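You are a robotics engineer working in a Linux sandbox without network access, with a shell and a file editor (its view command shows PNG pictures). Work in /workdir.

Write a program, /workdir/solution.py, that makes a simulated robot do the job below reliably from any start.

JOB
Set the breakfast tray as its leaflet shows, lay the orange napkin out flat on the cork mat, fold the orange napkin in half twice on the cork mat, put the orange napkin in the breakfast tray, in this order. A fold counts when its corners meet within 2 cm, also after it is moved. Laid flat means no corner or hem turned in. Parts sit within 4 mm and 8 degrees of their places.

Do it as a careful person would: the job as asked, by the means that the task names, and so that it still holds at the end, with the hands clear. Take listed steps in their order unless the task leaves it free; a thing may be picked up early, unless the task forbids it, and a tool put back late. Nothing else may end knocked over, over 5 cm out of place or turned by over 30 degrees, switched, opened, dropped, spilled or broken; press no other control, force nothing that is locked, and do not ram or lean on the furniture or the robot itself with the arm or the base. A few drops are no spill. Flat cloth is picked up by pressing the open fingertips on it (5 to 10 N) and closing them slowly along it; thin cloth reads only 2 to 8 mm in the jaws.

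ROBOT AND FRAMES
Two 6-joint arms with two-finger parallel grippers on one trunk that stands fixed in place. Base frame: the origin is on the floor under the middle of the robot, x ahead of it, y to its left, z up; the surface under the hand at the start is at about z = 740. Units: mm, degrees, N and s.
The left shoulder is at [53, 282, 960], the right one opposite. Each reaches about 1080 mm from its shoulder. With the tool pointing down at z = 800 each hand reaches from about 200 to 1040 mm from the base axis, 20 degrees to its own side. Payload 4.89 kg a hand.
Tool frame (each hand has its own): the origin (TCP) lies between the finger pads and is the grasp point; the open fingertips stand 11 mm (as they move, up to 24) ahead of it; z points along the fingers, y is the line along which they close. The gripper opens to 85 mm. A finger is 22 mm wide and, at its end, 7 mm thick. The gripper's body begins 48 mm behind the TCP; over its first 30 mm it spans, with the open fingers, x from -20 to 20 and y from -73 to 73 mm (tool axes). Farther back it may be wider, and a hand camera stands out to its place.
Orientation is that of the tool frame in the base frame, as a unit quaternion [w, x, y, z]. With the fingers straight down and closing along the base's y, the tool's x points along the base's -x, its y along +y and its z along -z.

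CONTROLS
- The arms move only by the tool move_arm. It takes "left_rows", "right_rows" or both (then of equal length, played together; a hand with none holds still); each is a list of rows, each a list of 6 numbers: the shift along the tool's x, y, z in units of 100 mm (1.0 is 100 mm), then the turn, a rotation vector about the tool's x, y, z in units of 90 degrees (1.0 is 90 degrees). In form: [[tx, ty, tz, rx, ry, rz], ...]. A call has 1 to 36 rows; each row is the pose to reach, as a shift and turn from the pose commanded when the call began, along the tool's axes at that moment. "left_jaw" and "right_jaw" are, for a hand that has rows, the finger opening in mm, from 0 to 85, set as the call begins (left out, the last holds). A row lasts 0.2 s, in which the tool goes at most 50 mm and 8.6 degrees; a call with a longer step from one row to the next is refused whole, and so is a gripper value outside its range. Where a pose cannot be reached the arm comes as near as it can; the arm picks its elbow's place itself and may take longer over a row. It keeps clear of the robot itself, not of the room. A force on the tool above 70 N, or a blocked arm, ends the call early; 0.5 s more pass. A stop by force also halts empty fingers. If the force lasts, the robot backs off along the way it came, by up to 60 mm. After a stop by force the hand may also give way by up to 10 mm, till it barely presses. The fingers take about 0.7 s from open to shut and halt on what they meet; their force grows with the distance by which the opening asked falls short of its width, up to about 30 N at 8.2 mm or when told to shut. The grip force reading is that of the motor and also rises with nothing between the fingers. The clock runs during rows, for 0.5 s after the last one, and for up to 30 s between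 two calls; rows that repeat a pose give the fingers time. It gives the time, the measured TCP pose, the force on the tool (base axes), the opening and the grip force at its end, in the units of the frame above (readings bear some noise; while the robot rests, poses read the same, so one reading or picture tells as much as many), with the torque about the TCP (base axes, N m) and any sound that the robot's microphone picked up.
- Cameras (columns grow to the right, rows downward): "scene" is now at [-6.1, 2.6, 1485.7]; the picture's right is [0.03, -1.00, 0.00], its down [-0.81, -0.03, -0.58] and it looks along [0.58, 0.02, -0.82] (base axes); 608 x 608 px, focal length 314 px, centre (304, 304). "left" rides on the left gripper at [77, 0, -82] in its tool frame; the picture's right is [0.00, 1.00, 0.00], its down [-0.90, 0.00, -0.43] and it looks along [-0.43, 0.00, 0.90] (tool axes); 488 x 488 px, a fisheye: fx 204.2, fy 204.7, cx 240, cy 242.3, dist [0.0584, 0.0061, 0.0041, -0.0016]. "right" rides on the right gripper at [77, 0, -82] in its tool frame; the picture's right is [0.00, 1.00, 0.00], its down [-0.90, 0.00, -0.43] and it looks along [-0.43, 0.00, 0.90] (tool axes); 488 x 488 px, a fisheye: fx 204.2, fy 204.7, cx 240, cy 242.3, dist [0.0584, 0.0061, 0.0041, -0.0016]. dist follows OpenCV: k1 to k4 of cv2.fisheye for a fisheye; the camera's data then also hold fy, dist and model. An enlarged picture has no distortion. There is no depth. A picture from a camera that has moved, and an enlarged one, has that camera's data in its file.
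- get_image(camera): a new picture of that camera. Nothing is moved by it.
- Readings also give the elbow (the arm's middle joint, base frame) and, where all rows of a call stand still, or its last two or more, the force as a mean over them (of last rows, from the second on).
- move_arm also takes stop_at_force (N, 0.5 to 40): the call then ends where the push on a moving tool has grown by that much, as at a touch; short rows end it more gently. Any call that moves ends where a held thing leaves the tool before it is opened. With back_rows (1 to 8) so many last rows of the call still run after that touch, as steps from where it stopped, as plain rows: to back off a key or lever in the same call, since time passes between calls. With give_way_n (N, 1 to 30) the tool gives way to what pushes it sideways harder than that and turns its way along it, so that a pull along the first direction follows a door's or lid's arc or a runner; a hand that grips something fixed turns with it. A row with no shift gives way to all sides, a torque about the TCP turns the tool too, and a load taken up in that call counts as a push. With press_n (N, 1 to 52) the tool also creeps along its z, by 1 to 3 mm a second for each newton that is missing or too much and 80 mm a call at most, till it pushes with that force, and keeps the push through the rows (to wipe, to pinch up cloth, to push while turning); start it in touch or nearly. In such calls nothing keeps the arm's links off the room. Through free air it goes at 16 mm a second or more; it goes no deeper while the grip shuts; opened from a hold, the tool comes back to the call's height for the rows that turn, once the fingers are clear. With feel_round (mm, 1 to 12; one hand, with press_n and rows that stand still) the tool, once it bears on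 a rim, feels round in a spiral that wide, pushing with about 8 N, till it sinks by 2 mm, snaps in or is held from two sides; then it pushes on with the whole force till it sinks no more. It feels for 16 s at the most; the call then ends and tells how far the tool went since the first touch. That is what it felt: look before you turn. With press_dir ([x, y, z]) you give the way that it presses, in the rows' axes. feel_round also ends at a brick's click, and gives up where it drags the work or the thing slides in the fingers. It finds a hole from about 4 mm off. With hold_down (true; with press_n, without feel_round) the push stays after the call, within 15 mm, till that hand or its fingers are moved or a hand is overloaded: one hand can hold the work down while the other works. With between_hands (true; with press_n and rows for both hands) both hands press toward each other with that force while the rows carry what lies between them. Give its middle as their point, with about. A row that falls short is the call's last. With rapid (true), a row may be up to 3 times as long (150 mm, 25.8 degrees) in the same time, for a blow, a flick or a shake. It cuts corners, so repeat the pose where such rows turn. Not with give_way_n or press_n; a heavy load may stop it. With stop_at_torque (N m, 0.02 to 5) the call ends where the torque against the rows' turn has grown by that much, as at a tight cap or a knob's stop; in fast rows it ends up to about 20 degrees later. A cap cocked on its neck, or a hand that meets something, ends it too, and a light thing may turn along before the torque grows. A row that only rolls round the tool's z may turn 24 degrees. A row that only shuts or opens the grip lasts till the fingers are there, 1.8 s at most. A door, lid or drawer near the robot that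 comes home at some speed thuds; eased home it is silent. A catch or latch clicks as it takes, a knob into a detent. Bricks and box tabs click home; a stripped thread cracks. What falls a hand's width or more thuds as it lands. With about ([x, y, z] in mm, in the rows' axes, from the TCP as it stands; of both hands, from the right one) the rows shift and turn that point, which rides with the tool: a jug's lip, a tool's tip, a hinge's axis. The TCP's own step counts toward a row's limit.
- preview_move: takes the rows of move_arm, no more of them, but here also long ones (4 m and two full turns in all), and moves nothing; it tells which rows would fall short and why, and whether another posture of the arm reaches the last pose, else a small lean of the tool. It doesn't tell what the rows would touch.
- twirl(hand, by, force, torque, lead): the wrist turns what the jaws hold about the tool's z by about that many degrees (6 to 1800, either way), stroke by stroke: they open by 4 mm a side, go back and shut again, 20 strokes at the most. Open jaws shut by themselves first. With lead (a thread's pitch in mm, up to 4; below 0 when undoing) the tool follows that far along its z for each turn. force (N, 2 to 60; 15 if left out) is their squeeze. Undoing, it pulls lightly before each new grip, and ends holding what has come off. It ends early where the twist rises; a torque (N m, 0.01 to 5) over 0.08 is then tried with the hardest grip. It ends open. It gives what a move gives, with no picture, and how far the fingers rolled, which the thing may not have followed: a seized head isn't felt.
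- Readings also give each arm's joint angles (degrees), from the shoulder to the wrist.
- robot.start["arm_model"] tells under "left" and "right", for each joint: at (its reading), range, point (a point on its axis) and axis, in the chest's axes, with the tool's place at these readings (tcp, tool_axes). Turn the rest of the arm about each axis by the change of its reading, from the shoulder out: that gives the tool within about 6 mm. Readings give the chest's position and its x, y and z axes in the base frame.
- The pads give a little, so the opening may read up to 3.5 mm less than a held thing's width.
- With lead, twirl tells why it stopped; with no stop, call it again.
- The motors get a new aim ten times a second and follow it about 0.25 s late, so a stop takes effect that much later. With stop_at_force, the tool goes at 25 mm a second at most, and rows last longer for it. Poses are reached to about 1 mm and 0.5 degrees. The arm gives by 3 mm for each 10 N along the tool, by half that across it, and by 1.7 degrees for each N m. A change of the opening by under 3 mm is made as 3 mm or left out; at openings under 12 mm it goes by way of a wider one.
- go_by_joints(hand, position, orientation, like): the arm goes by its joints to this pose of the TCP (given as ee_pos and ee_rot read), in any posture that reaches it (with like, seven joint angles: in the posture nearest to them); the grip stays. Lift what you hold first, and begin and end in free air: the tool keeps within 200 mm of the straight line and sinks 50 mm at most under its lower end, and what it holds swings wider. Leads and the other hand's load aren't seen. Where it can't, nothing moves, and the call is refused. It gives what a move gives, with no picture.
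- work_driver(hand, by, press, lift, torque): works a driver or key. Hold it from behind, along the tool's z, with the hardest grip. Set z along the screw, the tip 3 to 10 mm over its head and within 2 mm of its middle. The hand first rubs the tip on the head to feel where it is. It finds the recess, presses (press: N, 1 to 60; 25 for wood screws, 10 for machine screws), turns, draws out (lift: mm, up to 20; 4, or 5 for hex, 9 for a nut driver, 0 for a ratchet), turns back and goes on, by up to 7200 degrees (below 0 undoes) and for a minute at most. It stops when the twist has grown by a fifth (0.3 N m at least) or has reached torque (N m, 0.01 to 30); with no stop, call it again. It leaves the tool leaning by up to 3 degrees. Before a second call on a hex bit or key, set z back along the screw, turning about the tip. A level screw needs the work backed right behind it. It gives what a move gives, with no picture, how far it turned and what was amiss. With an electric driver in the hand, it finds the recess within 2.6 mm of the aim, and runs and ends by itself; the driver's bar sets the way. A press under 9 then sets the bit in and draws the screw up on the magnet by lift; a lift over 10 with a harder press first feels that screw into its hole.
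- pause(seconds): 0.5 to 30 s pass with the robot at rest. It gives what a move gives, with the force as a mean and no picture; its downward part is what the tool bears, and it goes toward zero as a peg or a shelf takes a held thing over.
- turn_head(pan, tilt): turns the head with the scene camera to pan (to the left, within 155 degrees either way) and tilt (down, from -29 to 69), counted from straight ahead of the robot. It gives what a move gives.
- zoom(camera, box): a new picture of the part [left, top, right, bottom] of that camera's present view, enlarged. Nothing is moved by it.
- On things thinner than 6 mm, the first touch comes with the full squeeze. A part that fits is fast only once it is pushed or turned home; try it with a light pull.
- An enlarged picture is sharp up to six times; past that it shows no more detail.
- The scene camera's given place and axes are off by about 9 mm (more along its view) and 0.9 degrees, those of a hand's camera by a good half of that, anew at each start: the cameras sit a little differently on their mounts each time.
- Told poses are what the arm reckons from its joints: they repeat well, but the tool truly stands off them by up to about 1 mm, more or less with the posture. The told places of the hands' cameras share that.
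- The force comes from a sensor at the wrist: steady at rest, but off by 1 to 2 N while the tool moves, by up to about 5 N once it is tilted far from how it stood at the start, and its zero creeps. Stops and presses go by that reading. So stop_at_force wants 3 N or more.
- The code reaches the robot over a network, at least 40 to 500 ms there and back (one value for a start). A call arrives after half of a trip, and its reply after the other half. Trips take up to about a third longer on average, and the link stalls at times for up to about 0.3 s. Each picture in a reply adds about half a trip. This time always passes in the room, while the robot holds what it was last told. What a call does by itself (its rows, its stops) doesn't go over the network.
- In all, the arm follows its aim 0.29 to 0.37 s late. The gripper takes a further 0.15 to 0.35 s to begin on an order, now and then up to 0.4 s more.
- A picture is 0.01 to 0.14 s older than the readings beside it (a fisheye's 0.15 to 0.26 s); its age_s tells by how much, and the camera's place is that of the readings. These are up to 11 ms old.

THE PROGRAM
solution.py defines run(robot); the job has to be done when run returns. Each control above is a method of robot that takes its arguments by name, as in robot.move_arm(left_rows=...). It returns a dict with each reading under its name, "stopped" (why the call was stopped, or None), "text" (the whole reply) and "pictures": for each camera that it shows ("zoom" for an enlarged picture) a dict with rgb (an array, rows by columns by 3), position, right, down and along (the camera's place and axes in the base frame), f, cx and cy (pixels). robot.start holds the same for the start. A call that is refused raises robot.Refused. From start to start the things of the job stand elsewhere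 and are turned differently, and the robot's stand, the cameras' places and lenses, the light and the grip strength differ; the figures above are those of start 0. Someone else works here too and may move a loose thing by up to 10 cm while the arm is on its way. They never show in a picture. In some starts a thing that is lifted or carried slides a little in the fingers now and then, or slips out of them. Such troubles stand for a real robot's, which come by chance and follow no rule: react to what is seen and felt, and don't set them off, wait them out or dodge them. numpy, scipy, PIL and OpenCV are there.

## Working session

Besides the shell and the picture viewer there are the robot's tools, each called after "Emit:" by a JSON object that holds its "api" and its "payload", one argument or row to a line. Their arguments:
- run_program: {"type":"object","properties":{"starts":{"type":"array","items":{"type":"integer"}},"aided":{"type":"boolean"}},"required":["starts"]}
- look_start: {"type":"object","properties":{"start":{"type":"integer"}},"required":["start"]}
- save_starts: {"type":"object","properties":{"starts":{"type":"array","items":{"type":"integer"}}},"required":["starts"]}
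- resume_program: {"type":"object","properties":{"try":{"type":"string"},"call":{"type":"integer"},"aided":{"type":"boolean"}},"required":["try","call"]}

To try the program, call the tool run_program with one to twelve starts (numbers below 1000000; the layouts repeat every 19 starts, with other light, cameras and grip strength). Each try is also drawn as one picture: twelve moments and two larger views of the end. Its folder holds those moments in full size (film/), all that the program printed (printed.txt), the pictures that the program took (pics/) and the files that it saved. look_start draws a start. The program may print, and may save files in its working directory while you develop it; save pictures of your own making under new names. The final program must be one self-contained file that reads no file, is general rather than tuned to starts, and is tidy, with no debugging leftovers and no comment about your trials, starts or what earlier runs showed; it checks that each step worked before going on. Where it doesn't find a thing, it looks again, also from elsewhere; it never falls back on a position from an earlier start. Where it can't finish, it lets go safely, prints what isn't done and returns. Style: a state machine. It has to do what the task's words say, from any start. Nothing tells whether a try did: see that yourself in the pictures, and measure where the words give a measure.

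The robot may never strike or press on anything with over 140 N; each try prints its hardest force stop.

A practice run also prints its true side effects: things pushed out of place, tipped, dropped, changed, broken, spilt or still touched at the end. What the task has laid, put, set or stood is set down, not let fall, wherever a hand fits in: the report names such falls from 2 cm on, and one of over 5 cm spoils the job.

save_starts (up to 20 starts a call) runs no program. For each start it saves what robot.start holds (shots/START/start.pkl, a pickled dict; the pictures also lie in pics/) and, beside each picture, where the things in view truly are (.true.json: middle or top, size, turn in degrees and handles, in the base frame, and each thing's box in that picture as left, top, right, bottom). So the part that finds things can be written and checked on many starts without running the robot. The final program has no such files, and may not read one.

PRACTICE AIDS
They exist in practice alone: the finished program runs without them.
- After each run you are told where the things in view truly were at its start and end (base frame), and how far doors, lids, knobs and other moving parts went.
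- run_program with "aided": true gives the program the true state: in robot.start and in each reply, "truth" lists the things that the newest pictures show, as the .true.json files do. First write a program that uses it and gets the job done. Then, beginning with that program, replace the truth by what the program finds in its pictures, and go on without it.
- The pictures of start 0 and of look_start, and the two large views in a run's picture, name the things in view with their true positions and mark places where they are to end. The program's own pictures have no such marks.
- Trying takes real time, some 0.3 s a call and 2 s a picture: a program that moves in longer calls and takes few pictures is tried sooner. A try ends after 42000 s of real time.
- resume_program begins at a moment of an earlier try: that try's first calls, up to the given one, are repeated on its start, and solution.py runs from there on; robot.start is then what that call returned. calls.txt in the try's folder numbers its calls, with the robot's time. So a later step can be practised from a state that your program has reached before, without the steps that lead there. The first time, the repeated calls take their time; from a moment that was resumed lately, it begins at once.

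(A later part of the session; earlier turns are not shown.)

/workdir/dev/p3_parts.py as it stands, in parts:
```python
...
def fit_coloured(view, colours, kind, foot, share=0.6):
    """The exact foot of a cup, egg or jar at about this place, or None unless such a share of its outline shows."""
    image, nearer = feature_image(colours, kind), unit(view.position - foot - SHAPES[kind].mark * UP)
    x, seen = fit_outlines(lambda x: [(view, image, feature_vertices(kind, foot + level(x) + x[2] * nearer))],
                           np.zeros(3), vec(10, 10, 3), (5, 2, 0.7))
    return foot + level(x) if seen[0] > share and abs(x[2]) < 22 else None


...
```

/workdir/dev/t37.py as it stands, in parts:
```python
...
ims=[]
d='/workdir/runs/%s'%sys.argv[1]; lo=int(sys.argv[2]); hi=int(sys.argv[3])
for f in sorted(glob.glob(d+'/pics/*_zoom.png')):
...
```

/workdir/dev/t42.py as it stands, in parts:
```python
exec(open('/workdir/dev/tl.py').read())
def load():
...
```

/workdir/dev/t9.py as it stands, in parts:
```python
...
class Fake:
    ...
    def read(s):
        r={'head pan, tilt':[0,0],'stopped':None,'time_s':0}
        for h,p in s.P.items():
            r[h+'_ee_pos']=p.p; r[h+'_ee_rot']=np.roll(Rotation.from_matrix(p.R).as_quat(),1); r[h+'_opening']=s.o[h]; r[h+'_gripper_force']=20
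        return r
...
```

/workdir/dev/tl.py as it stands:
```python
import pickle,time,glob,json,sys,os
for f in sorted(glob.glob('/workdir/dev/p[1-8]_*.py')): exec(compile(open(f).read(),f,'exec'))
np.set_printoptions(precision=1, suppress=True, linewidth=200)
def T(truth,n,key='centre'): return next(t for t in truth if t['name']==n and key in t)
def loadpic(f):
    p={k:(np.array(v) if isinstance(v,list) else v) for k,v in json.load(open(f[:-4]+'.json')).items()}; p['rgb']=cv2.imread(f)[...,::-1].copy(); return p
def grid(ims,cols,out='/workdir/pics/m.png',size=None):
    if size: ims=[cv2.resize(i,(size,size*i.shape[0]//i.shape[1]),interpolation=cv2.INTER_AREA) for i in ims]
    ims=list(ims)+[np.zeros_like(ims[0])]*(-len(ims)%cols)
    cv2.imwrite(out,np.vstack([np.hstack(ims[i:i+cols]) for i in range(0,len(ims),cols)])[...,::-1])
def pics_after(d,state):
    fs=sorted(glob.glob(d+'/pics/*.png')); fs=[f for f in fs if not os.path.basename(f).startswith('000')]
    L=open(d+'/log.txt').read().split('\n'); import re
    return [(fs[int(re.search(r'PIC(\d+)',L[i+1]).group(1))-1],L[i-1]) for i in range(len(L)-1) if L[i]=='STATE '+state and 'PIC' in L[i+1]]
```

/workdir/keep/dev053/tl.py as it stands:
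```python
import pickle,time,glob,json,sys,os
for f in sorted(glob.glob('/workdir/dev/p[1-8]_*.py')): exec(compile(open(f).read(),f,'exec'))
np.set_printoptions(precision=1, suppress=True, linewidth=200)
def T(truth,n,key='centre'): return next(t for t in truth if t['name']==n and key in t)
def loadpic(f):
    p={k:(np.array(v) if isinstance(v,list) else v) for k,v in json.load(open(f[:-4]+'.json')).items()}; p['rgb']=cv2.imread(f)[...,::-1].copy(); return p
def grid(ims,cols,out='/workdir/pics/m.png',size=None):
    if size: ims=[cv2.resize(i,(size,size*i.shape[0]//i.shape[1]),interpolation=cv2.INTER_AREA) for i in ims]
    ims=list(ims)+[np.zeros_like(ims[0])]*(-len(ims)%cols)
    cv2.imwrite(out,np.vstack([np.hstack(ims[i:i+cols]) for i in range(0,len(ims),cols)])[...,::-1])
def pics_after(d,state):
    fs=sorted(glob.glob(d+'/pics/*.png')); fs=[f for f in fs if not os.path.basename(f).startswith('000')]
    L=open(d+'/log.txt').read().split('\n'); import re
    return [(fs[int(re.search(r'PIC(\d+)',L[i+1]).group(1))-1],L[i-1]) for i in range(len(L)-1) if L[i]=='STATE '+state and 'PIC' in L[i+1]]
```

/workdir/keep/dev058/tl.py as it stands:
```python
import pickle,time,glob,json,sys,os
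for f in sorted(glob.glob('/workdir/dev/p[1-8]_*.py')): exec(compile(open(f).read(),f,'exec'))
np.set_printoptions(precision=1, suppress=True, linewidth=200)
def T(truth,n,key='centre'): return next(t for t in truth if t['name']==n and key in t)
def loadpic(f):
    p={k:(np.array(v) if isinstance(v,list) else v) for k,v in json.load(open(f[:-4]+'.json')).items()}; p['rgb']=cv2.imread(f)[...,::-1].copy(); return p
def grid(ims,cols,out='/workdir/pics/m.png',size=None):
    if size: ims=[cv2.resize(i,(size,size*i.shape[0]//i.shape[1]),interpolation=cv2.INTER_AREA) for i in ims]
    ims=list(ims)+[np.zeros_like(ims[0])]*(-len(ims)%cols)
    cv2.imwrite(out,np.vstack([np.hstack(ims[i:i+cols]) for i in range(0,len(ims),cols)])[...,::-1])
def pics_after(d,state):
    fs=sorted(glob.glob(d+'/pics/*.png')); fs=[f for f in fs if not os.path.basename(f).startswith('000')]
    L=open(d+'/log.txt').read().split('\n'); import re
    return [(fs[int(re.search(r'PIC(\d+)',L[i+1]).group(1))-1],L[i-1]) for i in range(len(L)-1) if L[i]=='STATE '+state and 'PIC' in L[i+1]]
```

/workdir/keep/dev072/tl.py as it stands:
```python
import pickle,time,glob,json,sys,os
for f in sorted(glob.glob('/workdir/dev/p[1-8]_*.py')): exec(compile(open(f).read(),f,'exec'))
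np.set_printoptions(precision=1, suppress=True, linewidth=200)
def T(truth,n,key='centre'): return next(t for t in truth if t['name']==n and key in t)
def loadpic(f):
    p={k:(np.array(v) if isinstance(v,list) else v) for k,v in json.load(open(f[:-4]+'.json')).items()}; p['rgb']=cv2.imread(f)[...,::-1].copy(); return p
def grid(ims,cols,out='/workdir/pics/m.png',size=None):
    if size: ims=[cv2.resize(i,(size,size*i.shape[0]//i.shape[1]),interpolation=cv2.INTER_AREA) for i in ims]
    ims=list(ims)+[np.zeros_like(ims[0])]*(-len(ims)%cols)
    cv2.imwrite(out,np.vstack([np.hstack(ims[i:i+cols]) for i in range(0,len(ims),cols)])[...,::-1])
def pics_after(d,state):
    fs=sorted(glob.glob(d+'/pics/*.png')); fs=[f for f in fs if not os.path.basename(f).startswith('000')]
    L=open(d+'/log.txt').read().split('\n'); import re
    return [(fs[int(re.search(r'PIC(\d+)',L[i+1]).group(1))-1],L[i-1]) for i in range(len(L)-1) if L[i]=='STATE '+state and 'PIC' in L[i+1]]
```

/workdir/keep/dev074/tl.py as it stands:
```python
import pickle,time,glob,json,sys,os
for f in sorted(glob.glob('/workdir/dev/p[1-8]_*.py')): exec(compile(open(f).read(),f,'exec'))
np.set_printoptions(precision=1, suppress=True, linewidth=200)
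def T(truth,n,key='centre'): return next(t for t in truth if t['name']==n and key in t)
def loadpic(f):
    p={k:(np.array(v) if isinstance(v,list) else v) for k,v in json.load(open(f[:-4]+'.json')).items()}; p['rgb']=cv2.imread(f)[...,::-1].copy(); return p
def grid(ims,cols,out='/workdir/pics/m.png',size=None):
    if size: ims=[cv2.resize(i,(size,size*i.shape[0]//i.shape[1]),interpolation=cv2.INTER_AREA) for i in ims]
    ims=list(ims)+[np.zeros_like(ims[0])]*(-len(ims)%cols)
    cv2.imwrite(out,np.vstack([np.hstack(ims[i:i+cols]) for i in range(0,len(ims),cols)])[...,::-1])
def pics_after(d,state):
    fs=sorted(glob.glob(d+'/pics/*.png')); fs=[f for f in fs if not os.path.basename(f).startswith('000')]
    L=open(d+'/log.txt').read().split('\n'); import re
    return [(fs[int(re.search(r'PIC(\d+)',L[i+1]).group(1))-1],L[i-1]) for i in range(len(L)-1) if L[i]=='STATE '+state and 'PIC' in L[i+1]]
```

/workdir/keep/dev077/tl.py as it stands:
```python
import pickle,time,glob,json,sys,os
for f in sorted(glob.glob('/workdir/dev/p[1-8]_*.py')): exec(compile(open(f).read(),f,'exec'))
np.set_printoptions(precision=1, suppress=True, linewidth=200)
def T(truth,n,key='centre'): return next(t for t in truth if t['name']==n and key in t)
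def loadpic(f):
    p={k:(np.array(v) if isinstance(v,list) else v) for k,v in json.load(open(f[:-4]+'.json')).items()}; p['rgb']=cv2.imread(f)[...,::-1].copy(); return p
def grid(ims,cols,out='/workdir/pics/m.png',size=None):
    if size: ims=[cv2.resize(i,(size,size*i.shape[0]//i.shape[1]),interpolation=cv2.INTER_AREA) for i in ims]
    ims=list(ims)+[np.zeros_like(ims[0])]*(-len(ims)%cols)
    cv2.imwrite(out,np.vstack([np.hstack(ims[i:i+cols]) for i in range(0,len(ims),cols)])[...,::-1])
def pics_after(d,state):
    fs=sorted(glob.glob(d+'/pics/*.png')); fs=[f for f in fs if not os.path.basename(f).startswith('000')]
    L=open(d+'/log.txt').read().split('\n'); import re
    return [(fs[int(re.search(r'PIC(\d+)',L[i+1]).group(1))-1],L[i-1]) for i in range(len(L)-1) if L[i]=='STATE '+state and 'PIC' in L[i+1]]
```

View /workdir/pics/m.png

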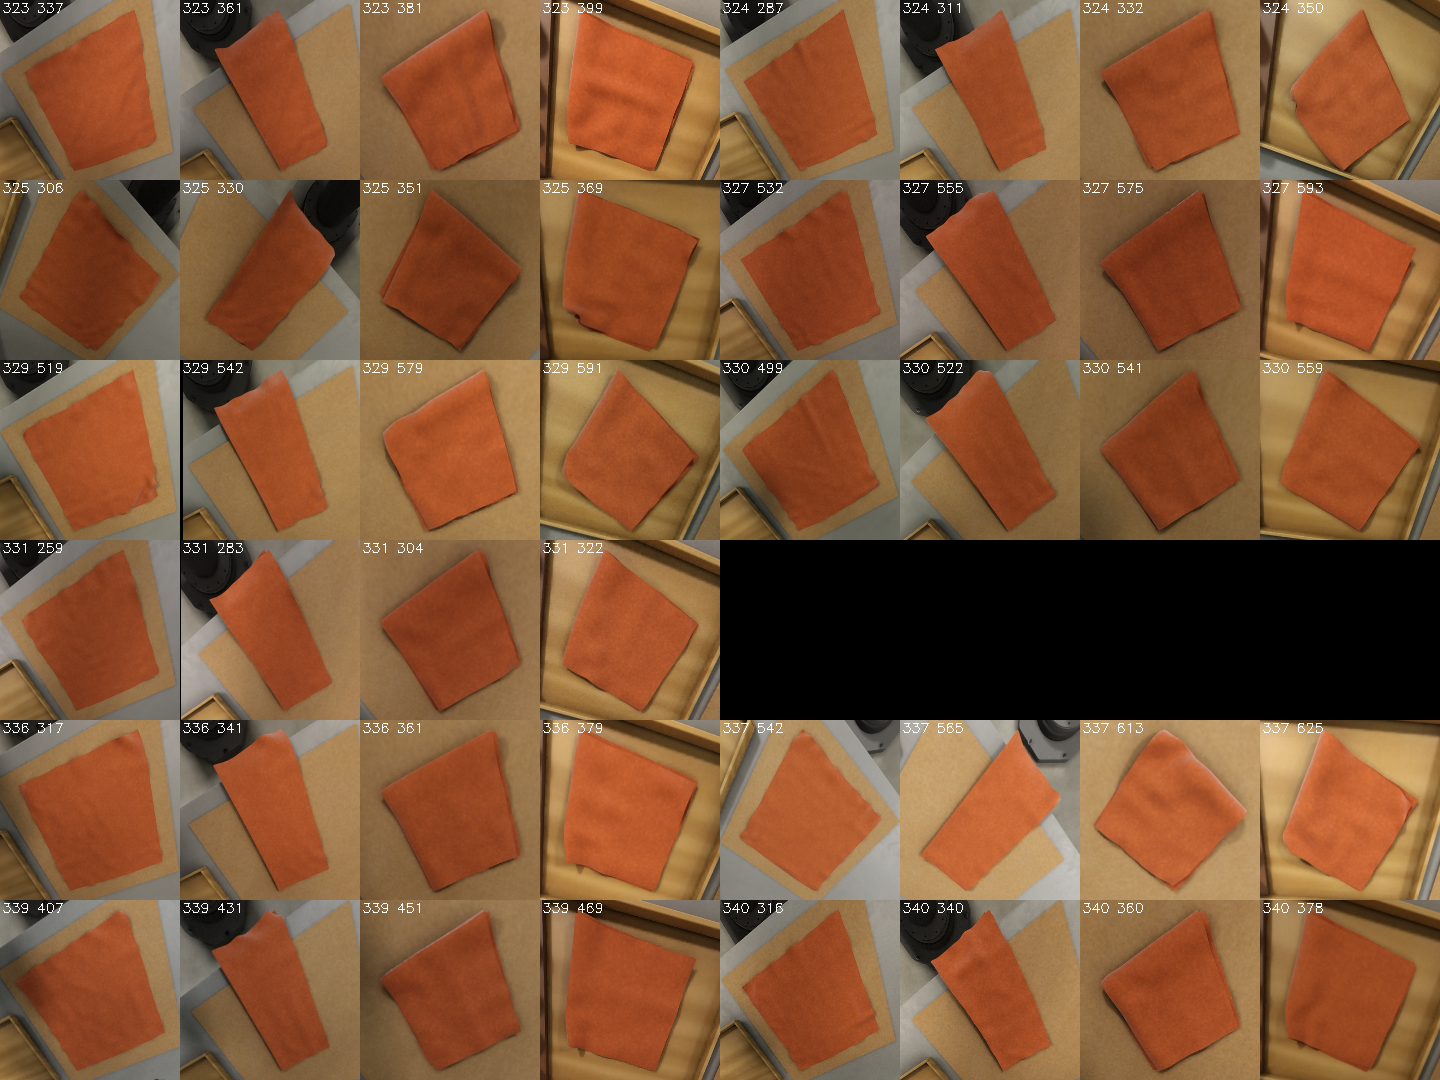

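View /workdir/runs/080_start335/film.png

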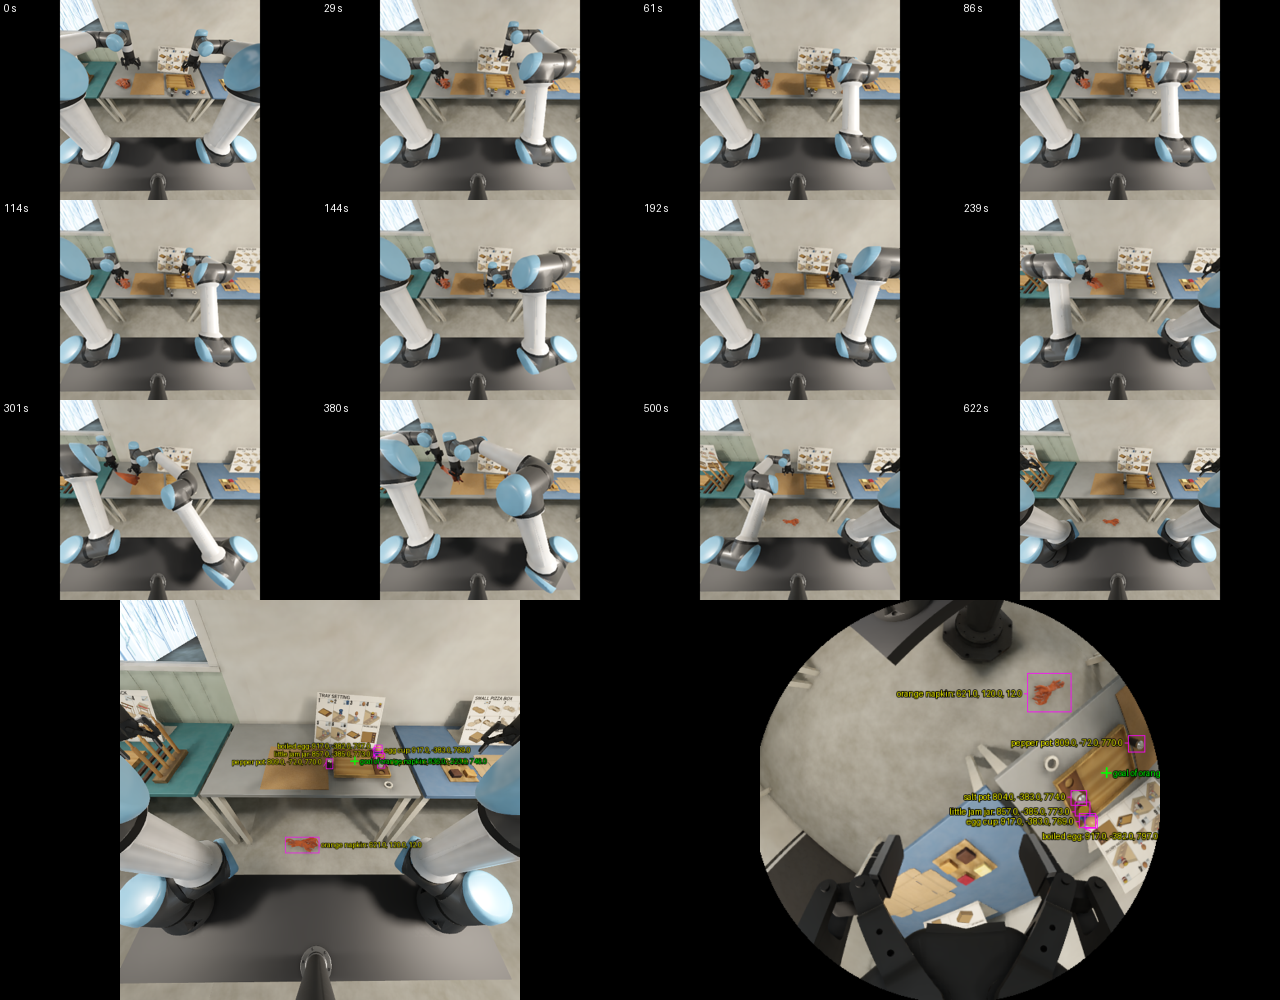

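```bash
cd /workdir && cat dev/p6_tray.py
```

```text
# ----------------------------------------------------------- state machine

STEPS = ("set the tray", "lay the napkin out flat", "fold the napkin twice", "put the napkin in the tray")
LONGEST_SECONDS = 2400.0
PARK_Z = 1120.0
HOVER_Z = 880.0
LOOKOUT = (70.0, -42.0)  # in the tray, beside the rack
SEARCH_TILES = ((-180, 130), (-180, -40), (-180, -210), (-30, -240), (-150, 280), (-30, -70), (-30, 100), (0, 270),
                (120, -240))
# Where in the tray a fallen part is laid, which way its foot then points, and where it is stood up.
LYING_SPOT, LYING_WAY, STANDING_SPOT = (-35.0, 10.0), -75.0, (-35.0, 90.0)


class Stuck(Exception):
    """The job cannot be finished."""


class Survey:
    """States that find the mat and the tray. Each state is a method that returns the next one."""

    def __init__(self, body):
        self.body = body
        self.facing = bearing(sum(body.pose(hand).p for hand in SIDE))
        self.mat = self.tray = None
        self.attempts = Counter()
        self.steps_done = 0

    def attempt(self, what, limit):
        """Counts one more go at something, and tells how many came before."""
        if self.attempts[what] >= limit or self.body.readings["time_s"] > LONGEST_SECONDS:
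            raise Stuck("could not " + what)
        self.attempts[what] += 1
        return self.attempts[what] - 1

    def surface(self, point):
        tops = (rack_of(self.tray), TRAY_FLOOR_Z + RACK_DEPTH), (self.tray, TRAY_FLOOR_Z), (self.mat, MAT_Z)
        return at_height(point, next((z for slab, z in tops if slab.outside_by(point) < 0), TABLE_Z))

    def parking(self, hand):
        angle = self.facing + 22 * SIDE[hand]
        return Pose(at_height(shoulder(hand) + 430 * heading(angle), PARK_Z), tool_down(angle + 18 * SIDE[hand]))

    def survey(self, hand, over, yaw):
        """The wide view of one hand from above a place, with the other hand out of the way."""
        goals = {hand: camera_over(hand, over, yaw), OTHER[hand]: self.parking(OTHER[hand])}
        self.body.travel(goals, over[2], jaws=85, settle=1)
        return self.body.look(hand)

    def find_mat(self):
        tries = self.attempt("find the cork mat", 6)
        distance, turn = ((580, 16), (440, 20), (700, 12), (560, 40), (560, -10), (560, 60))[tries]
        over = at_height(distance * heading(self.facing + turn), 1080)
        self.mat = (find_slab(self.survey("left", over, self.facing), MAT_SIZE, over, self.facing)
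                    or find_slab(self.body.look("scene"), MAT_SIZE, over, self.facing))
        if self.mat is None:
            return self.find_mat
        self.facing = bearing(self.mat.point(0, -150))
        return self.find_tray

    def find_tray(self):
        tries = self.attempt("find the tray", 8)
        over = self.mat.point(-30, (-350, -500, -200, 0)[tries % 4], 1050)
        self.tray = find_slab(self.survey("right", over, self.mat.yaw), TRAY_SIZE, over, self.mat.yaw)
        return self.calibrate_cameras if self.tray else self.find_tray

    def calibrate_cameras(self):
        """Finds how the cameras sit on their mounts, from the tray's and the mat's edges."""
        body, mat = self.body, self.mat
        pictures = [("right", body.zoom("right", circle(self.tray.centre, 235)).picture)]
        body.travel({"left": camera_over("left", mat.point(-60, 100, 1060), mat.yaw)}, 1060, jaws=85, settle=2)
        pictures.append(("left", body.zoom("left", Slab((420, 420, 0), *mat.place).vertices()).picture))
        for turn, z in ((-75, 910), (0, 870), (85, 910)):
            spots = {hand: mat.point(-160, 160 * side) for hand, side in SIDE.items()}
            body.travel({hand: camera_over(hand, at_height(spots[hand], z), mat.yaw + turn) for hand in SIDE},
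                        z, jaws=85, settle=2)
            pictures += [(hand, body.zoom(hand, circle(spots[hand], 110)).picture) for hand in SIDE]
        errors, self.mat, self.tray, seen = calibrate(pictures, mat, self.tray)
        body.errors.update(errors)
        return self.choose_part if seen > 0.6 else self.find_mat


class TraySetting(Survey):
    """States that stand the parts in the tray's rack, with the right hand."""

    def __init__(self, body):
        super().__init__(body)
        self.waiting = list(PARTS)
        self.things, self.suspects = [], []
        self.target = self.width = self.source = self.grip = self.fallen = None

    @property
    def part(self):
        return self.waiting[0]

    def loose(self, kind):
        return [thing.foot for thing in self.things if thing.kind == kind]

    def note(self, seen):
        """Updates where the things stand that are not in the rack yet."""
        seats = [seat_of(part, self.tray) for part in PARTS if part not in self.waiting]
        for thing in seen:
            if all(norm(level(thing.foot - seat)) > 20 for seat in seats):
                self.forget(thing.foot)
                if thing.kind != "pot":
                    self.things = [old for old in self.things if old.kind != thing.kind]
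                self.things.append(thing)

    def forget(self, place):
        self.things = [thing for thing in self.things if norm(level(thing.foot - place)) > 22]

    def missing(self):
        wanted = Counter(part.kind for part in self.waiting)
        return [kind for kind in wanted if len(self.loose(kind)) != wanted[kind]]

    def choose_part(self):
        if not self.waiting:
            return self.find_napkin
        if self.part.kind in self.missing():
            return self.look_at_suspect if self.suspects else self.search_parts
        feet, self.suspects = self.loose(self.part.kind), []
        self.target = feet[0]
        return self.tell_salt if len(feet) > 1 else self.pick_part

    def search_parts(self):
        """Looks over the tray's surroundings, tile by tile, till everything still needed is found."""
        tries = self.attempt("find the " + self.part.name, 9)
        ahead, left, z = ((-70, 0, 1020), (-150, -80, 980), (-120, 150, 980))[tries % 3]
        self.body.travel({"right": camera_over("right", self.tray.point(ahead, left, z), self.tray.yaw)},
                         HOVER_Z, jaws=85, settle=2)
        self.things, tiles = [], []
        centres = [self.tray.point(*tile) for tile in SEARCH_TILES]
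        for centre in centres if self.target is None else [*centres, at_height(self.target, TABLE_Z)]:
            tiles.append((self.body.zoom("right", circle(centre + 40 * UP, 115)), centre))
            self.note(find_things(*tiles[-1], 150))
            if not self.missing():
                break
        if self.part.kind in self.missing():
            self.suspects = self.likely_places(tiles)
        return self.choose_part

    def tell_salt(self):
        """Looks at both pots from the side; the paler one holds the salt."""
        self.attempt("tell the salt from the pepper", 8)
        shades = []
        for foot in self.loose("pot"):
            others = [thing.foot for thing in self.things if thing.foot is not foot]

            def free_view(turn):
                line = foot + np.outer((30, 50, 70), heading(self.tray.yaw + turn))
                return min(45, *(norm((line - other)[:, :2]).min() for other in others))

            side = max((-60, 60, -90, 90, -30, 30), key=free_view)
            eye = at_height(foot + 190 * heading(self.tray.yaw + side), HOVER_Z)
            self.body.travel({"right": camera_over("right", eye, self.tray.yaw - 45 * np.sign(side))},
                             HOVER_Z, jaws=85, settle=1)
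            shades.append(paleness(self.body.zoom("right", circle(foot + 25 * UP, 60)), foot))
        self.target = self.loose("pot")[int(np.argmax(shades))]
        return self.pick_part if max(shades) > 1.5 * min(shades) else self.search_parts

    def sight(self, pose, jaws):
        """Goes to the pose and gives (view, the target's mark as seen), or None if it has gone."""
        self.body.travel({"right": pose}, pose.p[2], jaws=jaws, settle=2)
        view = self.body.zoom("right", circle(self.target + 40 * UP, 75))
        seen = find_things(view, self.target, 110)
        foot = nearest(seen, self.part.kind, self.target, 18)
        self.forget(self.target)
        self.note(seen)
        self.suspects = [self.target] if foot is None else []
        return None if foot is None else (view, foot + SHAPES[self.part.kind].mark * UP)

    def standing(self):
        return self.things + [Thing(part.kind, seat_of(part, self.tray)) for part in PARTS
                              if part not in self.waiting and part.hole != self.part.hole]

    def others(self):
        """The things that the part in work has to keep clear of."""
        return [thing for thing in self.standing() if norm(level(thing.foot - self.target)) > 22]

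    def grip_pose(self, foot, yaw, tilt):
        turn = tool_down(yaw, tilt)
        pads = foot + (self.part.tips + 12) * UP
        return Pose(pads - (tip_length(2 * SHAPES[self.part.kind].radius) - 12) * turn[:, 2], turn)

    def held_at(self, foot):
        """The pose that has the held part upright, with its foot at this place."""
        return Pose(foot + self.grip.p, self.grip.R)

    def choose_grip(self, opening):
        """The heading and tilt at which the hand reaches the target with most room for its fingers."""
        def merit(grip):
            yaw, tilt = grip
            return (min(finger_room(self.target, yaw, opening, self.others(), self.tray), 12)
                    + 100 * all(reaches("right", self.grip_pose(self.target + z * UP, *grip)) for z in (0, 72))
                    - 0.01 * abs(yaw - self.tray.yaw) + 0.1 * tilt)

        return max(itertools.product(self.tray.yaw + np.arange(-90, 91, 10), range(0, -29, -4)), key=merit)

    def lower(self, pose, speed):
        """Feels its way down to the pose; tells whether it got there."""
        return any(self.body.move({"right": [pose]}, speed, stop_at_force=5)
                   and self.body.pose("right").p[2] < pose.p[2] + 3 for _ in range(2))

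    def pick_part(self):
        tries = self.attempt("pick up the " + self.part.name, 12)
        body, shape = self.body, SHAPES[self.part.kind]
        opening = 2 * shape.radius + 14
        first = self.sight(camera_over("right", at_height(self.target, HOVER_Z), self.tray.yaw), 85)
        if first is None:
            return self.choose_part
        self.target = first[1] - shape.mark * UP
        if tries >= 2 and rack_of(self.tray).outside_by(self.target) < shape.radius + 10:
            self.fallen = Fallen(1.0, self.surface(self.target) + shape.radius * UP, self.tray.yaw)
            return self.lay_out
        yaw, tilt = self.choose_grip(opening)
        second = self.sight(self.grip_pose(self.target + 72 * UP, yaw, tilt), opening)
        if second is None:
            return self.choose_part
        foot = triangulate([first, second]) - shape.mark * UP
        if not -4 < foot[2] - TABLE_Z < 32 or norm(level(foot - self.target)) > 6:
            return self.choose_part
        self.source, self.grip = self.grip_pose(foot, yaw, tilt), self.grip_pose(np.zeros(3), self.tray.yaw, tilt)
        return self.carry_part if self.grasp() else self.start_over

    def clamp(self, width, leeway):
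        """Grips the part, an egg gently; notes the jaws' opening if they have found about this width."""
        jaws = width - (5 if self.part.kind == "egg" else 10)
        self.body.stay(["right"], jaws=jaws)
        if max(jaws + 1.5, width - leeway) < self.body.opening("right") < width + leeway:
            self.width = self.body.opening("right")

    def grasp(self):
        """Comes down on the part and grips it; tells whether it has got it."""
        if self.body.move({"right": [above(self.source, 40)]}) and self.lower(self.source, 20):
            self.clamp(2 * SHAPES[self.part.kind].radius, 3.5)
        if self.holding():
            self.forget(self.target)
        return self.holding()

    def holding(self):
        return self.width is not None and self.body.opening("right") > self.width - 2.5

    def let_go(self):
        self.body.stay(["right"], jaws=max(self.width or 0, 2 * SHAPES[self.part.kind].radius) + 14)
        self.width = None
        self.body.move({"right": [self.body.raised("right", HOVER_Z)]}, speed=120, settle=1)

    def start_over(self):
        """Puts a part that is still in the hand back where it stood, and looks anew."""
        if self.holding():
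            self.body.travel({"right": above(self.source, 25)}, HOVER_Z)
            self.lower(self.source, 12)
        self.let_go()
        return self.search_parts

    def foot_in_hand(self):
        now = self.body.pose("right")
        return now.p - now.R @ self.grip.R.T @ self.grip.p

    def seen_at(self, foot, leeway, share=0.6):
        return stands_at(self.body.zoom("right", circle(foot + 40 * UP, 45)), self.part.kind, foot, leeway, share)

    def sits_firmly(self):
        """Looks whether the part has slid in the fingers; if it keeps looking so, touch alone decides."""
        task = "keep hold of the " + self.part.name
        slid = self.attempts[task] < 3 and not self.seen_at(self.foot_in_hand(), 5, 0.4 if self.part.kind == "egg" else 0.6)
        self.attempts[task] += slid
        return not slid

    def way_to(self, end):
        """The way of the held part's foot: low over the rim, and round the rack and the other things."""
        start, others, radius = self.foot_in_hand(), self.others(), SHAPES[self.part.kind].radius

        def through(via):
            return np.vstack([np.linspace(a, b, int(norm(b - a) / 20) + 2) for a, b in ((start, via), (via, end))])

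        def gap(via):
            return room(through(via), others) - radius

        def cost(via):
            over_rack = np.sum(rack_of(self.tray).outside_by(through(via)) < radius + 8)
            return np.hypot(norm(via - start), norm(via - end)) + 30 * (over_rack - min(gap(via), 15))

        via = min(Plan((start + end) / 2, 180, 30).points.reshape(-1, 3), key=cost)
        feet = through(via)
        outside = self.tray.outside_by(feet) + 3
        from_rim = np.maximum(outside - radius, 2 * (-outside - radius))
        feet[:, 2] = np.maximum(end[2], TABLE_Z + (np.interp(from_rim, (20, 50), (44, 21)) if gap(via) > 8 else 95))
        return np.vstack([feet, end])

    def convey(self, end, wary=True):
        """Carries the part, with a look at it before it passes over anything; tells whether it got there."""
        body, feet, now = self.body, self.way_to(end), self.body.pose("right")
        way = [Pose(pose.p, between(now, pose, k / min(12, len(feet) - 1)).R) if k < 12 else pose
               for k, pose in enumerate(map(self.held_at, feet))]
        rim = max(1, np.sum(self.tray.outside_by(feet) > SHAPES[self.part.kind].radius + 12))

        def along(leg, speed):
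            return not leg or body.move({"right": leg}, speed, settle=1) and self.holding()

        return (along([body.raised("right", way[0].p[2])], 50) and along(way[1:rim], 150)
                and (not wary or self.sits_firmly()) and along(way[rim:] + way[-1:], 150))

    def carry_part(self):
        """Stops beside the rack for a fresh look at the tray, then brings the part over its place."""
        if not self.convey(self.tray.point(*LOOKOUT, TABLE_Z + 21)):
            return self.set_aside
        rack = np.array([self.tray.point(a, b, TRAY_RIM_Z) for a in (-130, 130) for b in (-180, 20)])
        tray, seen = refine_slab(self.body.zoom("right", rack), self.tray)
        if seen < 0.2:
            self.start_over()
            return self.find_tray
        self.tray = tray
        return self.seat_part if self.convey(seat_of(self.part, tray) + 30 * UP) and self.sits_firmly() else self.set_aside

    def set_aside(self):
        """Stands the part on the tray's floor, to be picked up afresh."""
        spot = self.tray.point(*LOOKOUT, TRAY_FLOOR_Z)
        if not (self.holding() and self.convey(spot + (self.part.seat + 44) * UP, wary=False)):
            return self.start_over
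        self.body.move({"right": [self.held_at(spot + 26 * UP)]}, 60)
        self.lower(self.held_at(spot - 3 * UP), 10)
        self.let_go()
        self.suspects = [spot]
        return self.choose_part

    def enters_hole(self, seat):
        """Steps the part down into the hole's mouth; tells whether it went in without meeting the rim."""
        body = self.body
        body.move({"right": [self.held_at(seat + (RACK_DEPTH + 4) * UP)]}, speed=40, settle=4)
        free = body.force("right")[2]
        for _ in range(5):
            body.nudge({"right": -1.5 * UP})
            if body.force("right")[2] > free + 2.8:
                return False
        return True

    def seat_part(self):
        seat = seat_of(self.part, self.tray)
        for place in (seat, *circle(seat, 1.5, 6)[[0, 2, 4, 1, 3, 5]]):
            if self.part.kind == "egg" or self.enters_hole(place):
                self.lower(self.held_at(place), 10)
                if self.body.pose("right").p[2] < self.held_at(place).p[2] + (10 if self.part.kind == "egg" else 5.5):
                    self.let_go()
                    return self.check_part
            self.body.nudge({"right": 7 * UP})
        return self.set_aside

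    def check_part(self):
        seat, task = seat_of(self.part, self.tray), "seat the " + self.part.name
        if self.seen_at(seat, (6.0 if self.part.kind == "egg" else 3.5) + 1.5 * min(self.attempts[task], 2)):
            self.waiting.pop(0)
            return self.choose_part
        tries, self.source = self.attempt(task, 6), self.held_at(seat + 3 * UP)
        if not self.grasp():
            return self.start_over
        return self.set_aside if tries % 2 else self.seat_part


class PartRighting(TraySetting):
    """States that stand a fallen part up again in the tray, from where it is picked up like any other."""

    def __init__(self, body):
        super().__init__(body)
        self.top_view = None

    def plausible(self, fallen):
        """Whether a match may be the part; the longer the search, the less it need look like it."""
        match, middle, _ = fallen
        least = np.interp(self.attempts["find the " + self.part.name], (2, 7), (0.8, 0.6))
        return (match > least + 0.06 * (rack_of(self.tray).outside_by(middle) < 0)
                and self.mat.local(middle)[0] > TABLE_FRONT and room(middle[None], self.standing()) > 10)

    def likely_places(self, tiles):
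        """The few places in the views [(view, middle)] that look most like the part lying on its side."""
        matches = (fallen for view, centre in tiles for fallen in find_fallen(view, self.part.kind, centre, 125))
        places = []
        for fallen in sorted(filter(self.plausible, matches), key=lambda fallen: -fallen.match):
            if all(norm(fallen.middle - place) > 28 for place in places):
                places.append(fallen.middle)
        return places[:4]

    def look_at_suspect(self):
        body, place = self.body, self.surface(self.suspects.pop(0))
        body.travel({"right": camera_over("right", at_height(place, HOVER_Z), self.tray.yaw)},
                    HOVER_Z, jaws=85, settle=2)
        self.top_view = body.zoom("right", circle(place + 25 * UP, 65))
        self.note(find_things(self.top_view, place, 70))
        if self.part.kind not in self.missing():
            return self.check_egg if self.part.kind == "egg" else self.choose_part
        self.fallen = _, middle, way = find_fallen(self.top_view, self.part.kind, place, 25, 0.5)[0]
        if not self.plausible(self.fallen):
            return self.choose_part
        in_place = norm(self.tray.local(middle) - LYING_SPOT) < 35
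        return self.stand_up if in_place and abs(wrap(way - self.tray.yaw - LYING_WAY)) < 25 else self.lay_out

    def astride(self, middle, yaw, tilt, width):
        """The pose that has the fingers on both sides of the part's middle."""
        turn = tool_down(yaw, tilt)
        return Pose(middle - (tip_length(width) - SHAPES[self.part.kind].radius / 2) * turn[:, 2], turn)

    def transfer(self, source, goal, width, lift):
        """Grips the part at one pose and sets it down at another; then it is to be looked at again."""
        body = self.body
        if body.travel({"right": above(source, 80)}, HOVER_Z, jaws=width + 12, settle=1):
            self.lower(source, 20)
        if norm(body.pose("right").p - source.p) < 15:
            self.clamp(width, 9)
        if self.holding():
            body.travel({"right": above(goal, 20)}, source.p[2] + lift, speed=100)
        if self.holding():
            self.lower(body.shifted("right", (goal.p[2] - 4 - body.pose("right").p[2]) * UP), 10)
        self.forget(source.p)
        self.suspects = [body.fingertips("right")]
        self.let_go()
        return self.choose_part

    def lay_out(self):
        """Takes the part by its sides or by its ends, and lays it in the open, ready to be stood up."""
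        tries = self.attempt("lay out the fallen " + self.part.name, 8)
        shape, (_, middle, way) = SHAPES[self.part.kind], self.fallen
        spot = self.tray.point(*LYING_SPOT, TRAY_FLOOR_Z + shape.radius)

        def plan(turn):
            width = shape.height if turn % 180 else 2 * shape.radius
            return (self.astride(middle, way + turn, 0, width),
                    self.astride(spot, self.tray.yaw + LYING_WAY + turn, 0, width), width)

        def merit(turn):
            *poses, width = plan(turn)
            return (min(finger_room(middle, way + turn, width + 12, self.standing(), self.tray), 12)
                    + 100 * all(reaches("right", pose) for pose in poses) + 3 * (turn % 180 == 90 * (tries % 2)))

        return self.transfer(*plan(max((0, 180, 90, 270), key=merit)), 75)

    def swing_upright(self, middle, way, pitch):
        """Grips the part with the fingers slanted toward its foot, and turns that foot down."""
        self.attempt("stand up the fallen " + self.part.name, 8)
        shape, tilt = SHAPES[self.part.kind], 30 + pitch / 2
        width, spot = 2 * shape.radius, self.tray.point(*STANDING_SPOT, TRAY_FLOOR_Z + shape.height / 2)
        return self.transfer(self.astride(middle, way, tilt, width),
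                             self.astride(spot, self.tray.yaw + LYING_WAY, tilt - 90 - pitch, width), width, 40)

    def measure_egg(self, middle, way, pitch):
        """Looks at the egg from the side as well, since it rests at many angles."""
        eye = at_height(middle - 190 * heading(way + 90), HOVER_Z - 20)
        self.body.travel({"right": camera_over("right", eye, way + 90)}, HOVER_Z - 20, settle=2)
        return fit_egg([self.top_view, self.body.zoom("right", circle(middle, 45))], middle, way, pitch)

    def stand_up(self):
        lie = self.fallen.middle, self.fallen.way, SHAPES[self.part.kind].pitch
        return self.swing_upright(*(self.measure_egg(*lie) if self.part.kind == "egg" else lie))

    def check_egg(self):
        middle = self.surface(self.loose("egg")[0]) + SHAPES["egg"].mark * UP
        middle, way, pitch = self.measure_egg(middle, self.tray.yaw + LYING_WAY, -90)
        return self.choose_part if pitch < -81 else self.swing_upright(middle, way, pitch)
```

```bash
cd /workdir && cat > dev/t48.py <<'E'
exec(open('/workdir/dev/tl.py').read())
d='/workdir/runs/%s'%sys.argv[1]; lo,hi=int(sys.argv[2]),int(sys.argv[3]); S=int(sys.argv[4]) if len(sys.argv)>4 else 200; ims=[]
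for f in sorted(glob.glob(d+'/pics/*.png')):
    k=int(os.path.basename(f).split('_')[0])
    if lo<=k<=hi:
        p=loadpic(f); im=cv2.resize(np.uint8(p['rgb']),(S,S),interpolation=cv2.INTER_AREA)
        cv2.putText(im,'%d %d,%d,%d'%(k,*p['position']),(2,14),0,.45,(0,255,255),1); ims.append(im)
grid(ims,1500//S)
E
ls runs/080_start335/pics | grep png | tr '\n' ' ' | sed 's/.png//g; s/_zoom/z/g'; python3 dev/t48.py 080_start335 30 215 185
```

```text
000_left 000_right 000_scene 002_left 005_right 006z 008z 011z 012z 014z 015z 018z 019z 022z 023z 024z 026z 029z 036z 039z 041z 043z 055z 058z 060z 068z 070z 073z 075z 080z 083z 085z 091z 094z 096z 098z 110z 112z 115z 117z 119z 126z 129z 131z 133z 144z 147z 149z 156z 158z 160z 163z 175z 177z 179z 194z 211z 228z 245z 261z 278z 282z 284z 302z 312z 314z 316z 318z 331z 335z 337z 339z 342z 344z 346z 359z 363z 365z 
```

View /workdir/pics/m.png

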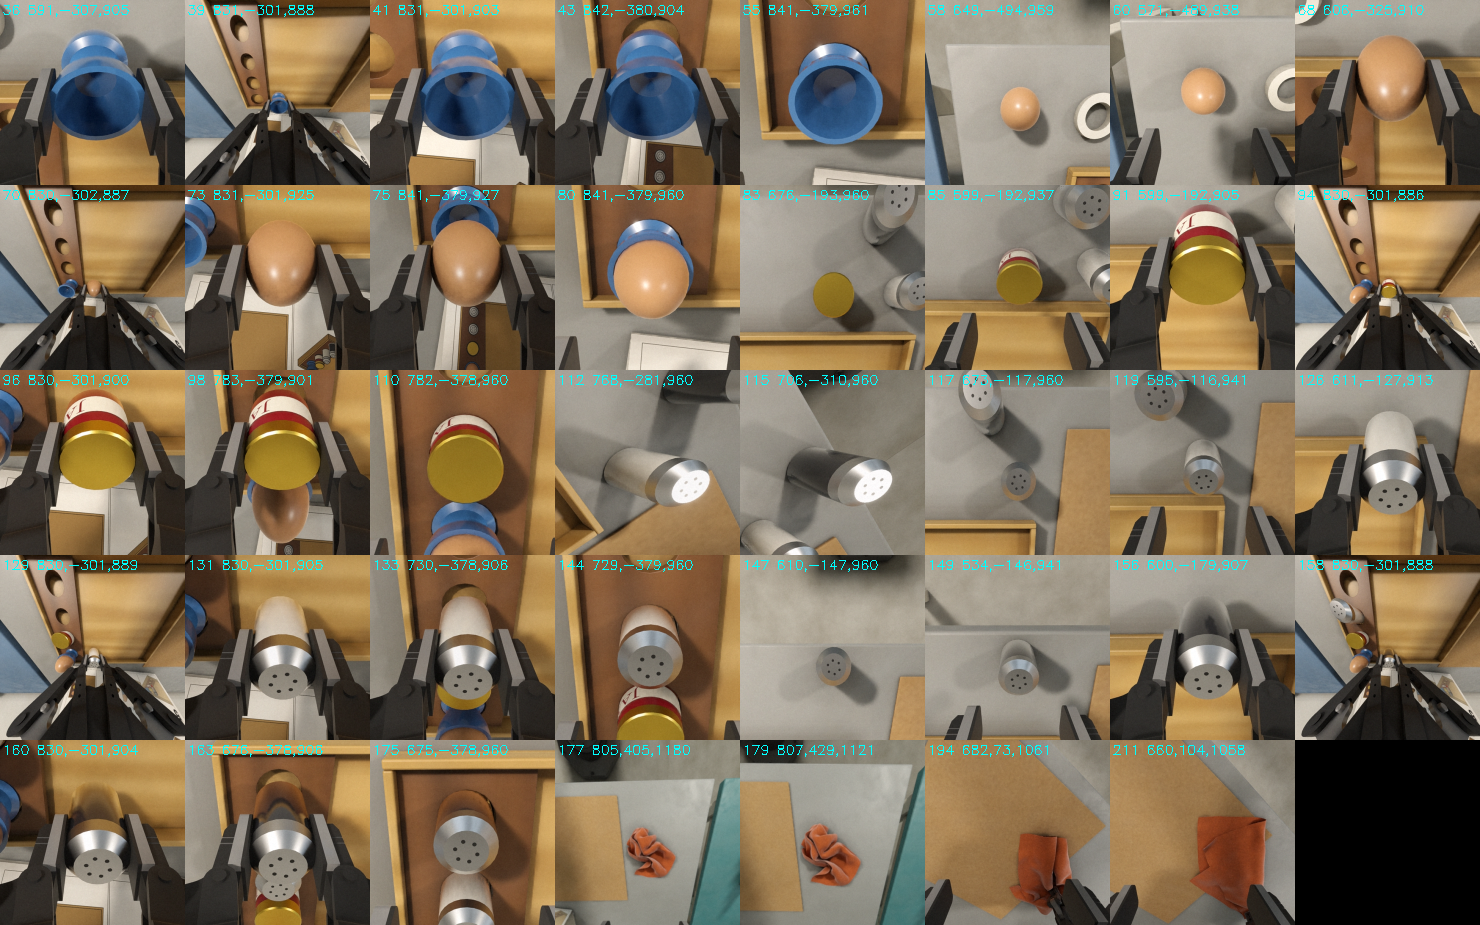

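```bash
cd /workdir && python3 dev/t48.py 080_start335 212 400 245; sed -n 180,320p runs/080_start335/calls.txt | awk '{printf "%s:%s%s ", $1,$2,($4=="move_arm"?"":"Z")}'
```

```text
180:291.3 181:292.5 182:294.7 183:296.8 184:298.2 185:300.9 186:303.4 187:306.1 188:310.8 189:313.4 190:315.2 191:316.4 192:318.9 193:319.1Z 194:323.9 195:324.9 196:326.2 197:328.4 198:334.5 199:335.9 200:337.9 201:340.9 202:344.4 203:348.3 204:350.1 205:351.9 206:353.1 207:356.8 208:356.9Z 209:360.1 210:361.2 211:362.4 212:365.1 213:367.1 214:368.5 215:370.7 216:374.0 217:379.6 218:383.7 219:385.4 220:387.0 221:388.4 222:392.2 223:392.4Z 224:396.8 225:397.8 226:399.1 227:401.1 228:407.1 229:408.6 230:410.6 231:413.5 232:418.9 233:423.9 234:425.5 235:427.8 236:429.0 237:431.9 238:432.0Z 239:435.0 240:436.3 241:441.6 242:441.7Z 243:443.7 244:443.8Z 245:449.8 246:452.1 247:453.1 248:454.4 249:456.8 250:462.8 251:464.3 252:466.3 253:468.6 254:470.4 255:473.9 256:476.2 257:478.0 258:479.2 259:483.1 260:483.3Z 261:485.3 262:486.6 263:492.8 264:493.9 265:494.9 266:498.7 267:499.8 268:502.4 269:502.6Z 270:504.6 271:504.8Z 272:509.2 273:509.3Z 274:512.1 275:512.3Z 276:515.7 277:516.8 278:518.0 279:519.8 280:521.1 281:522.5 282:524.6 283:529.7 284:534.0 285:536.4 286:541.3 287:541.5Z 288:543.5 289:544.7 290:549.6 291:549.7Z 292:554.2 293:554.3Z 294:556.7 295:556.9Z 296:560.1 297:560.3Z 298:564.7 299:564.9Z 300:567.7 301:567.9Z 302:571.1 303:572.2 304:573.4 305:579.5 306:585.5 307:586.9 308:589.0 309:594.3 310:598.5 311:601.0 312:605.9 313:606.0Z 314:607.6 315:608.8 316:613.7 317:613.8Z 318:618.2 319:618.4Z 320:622.0 
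```

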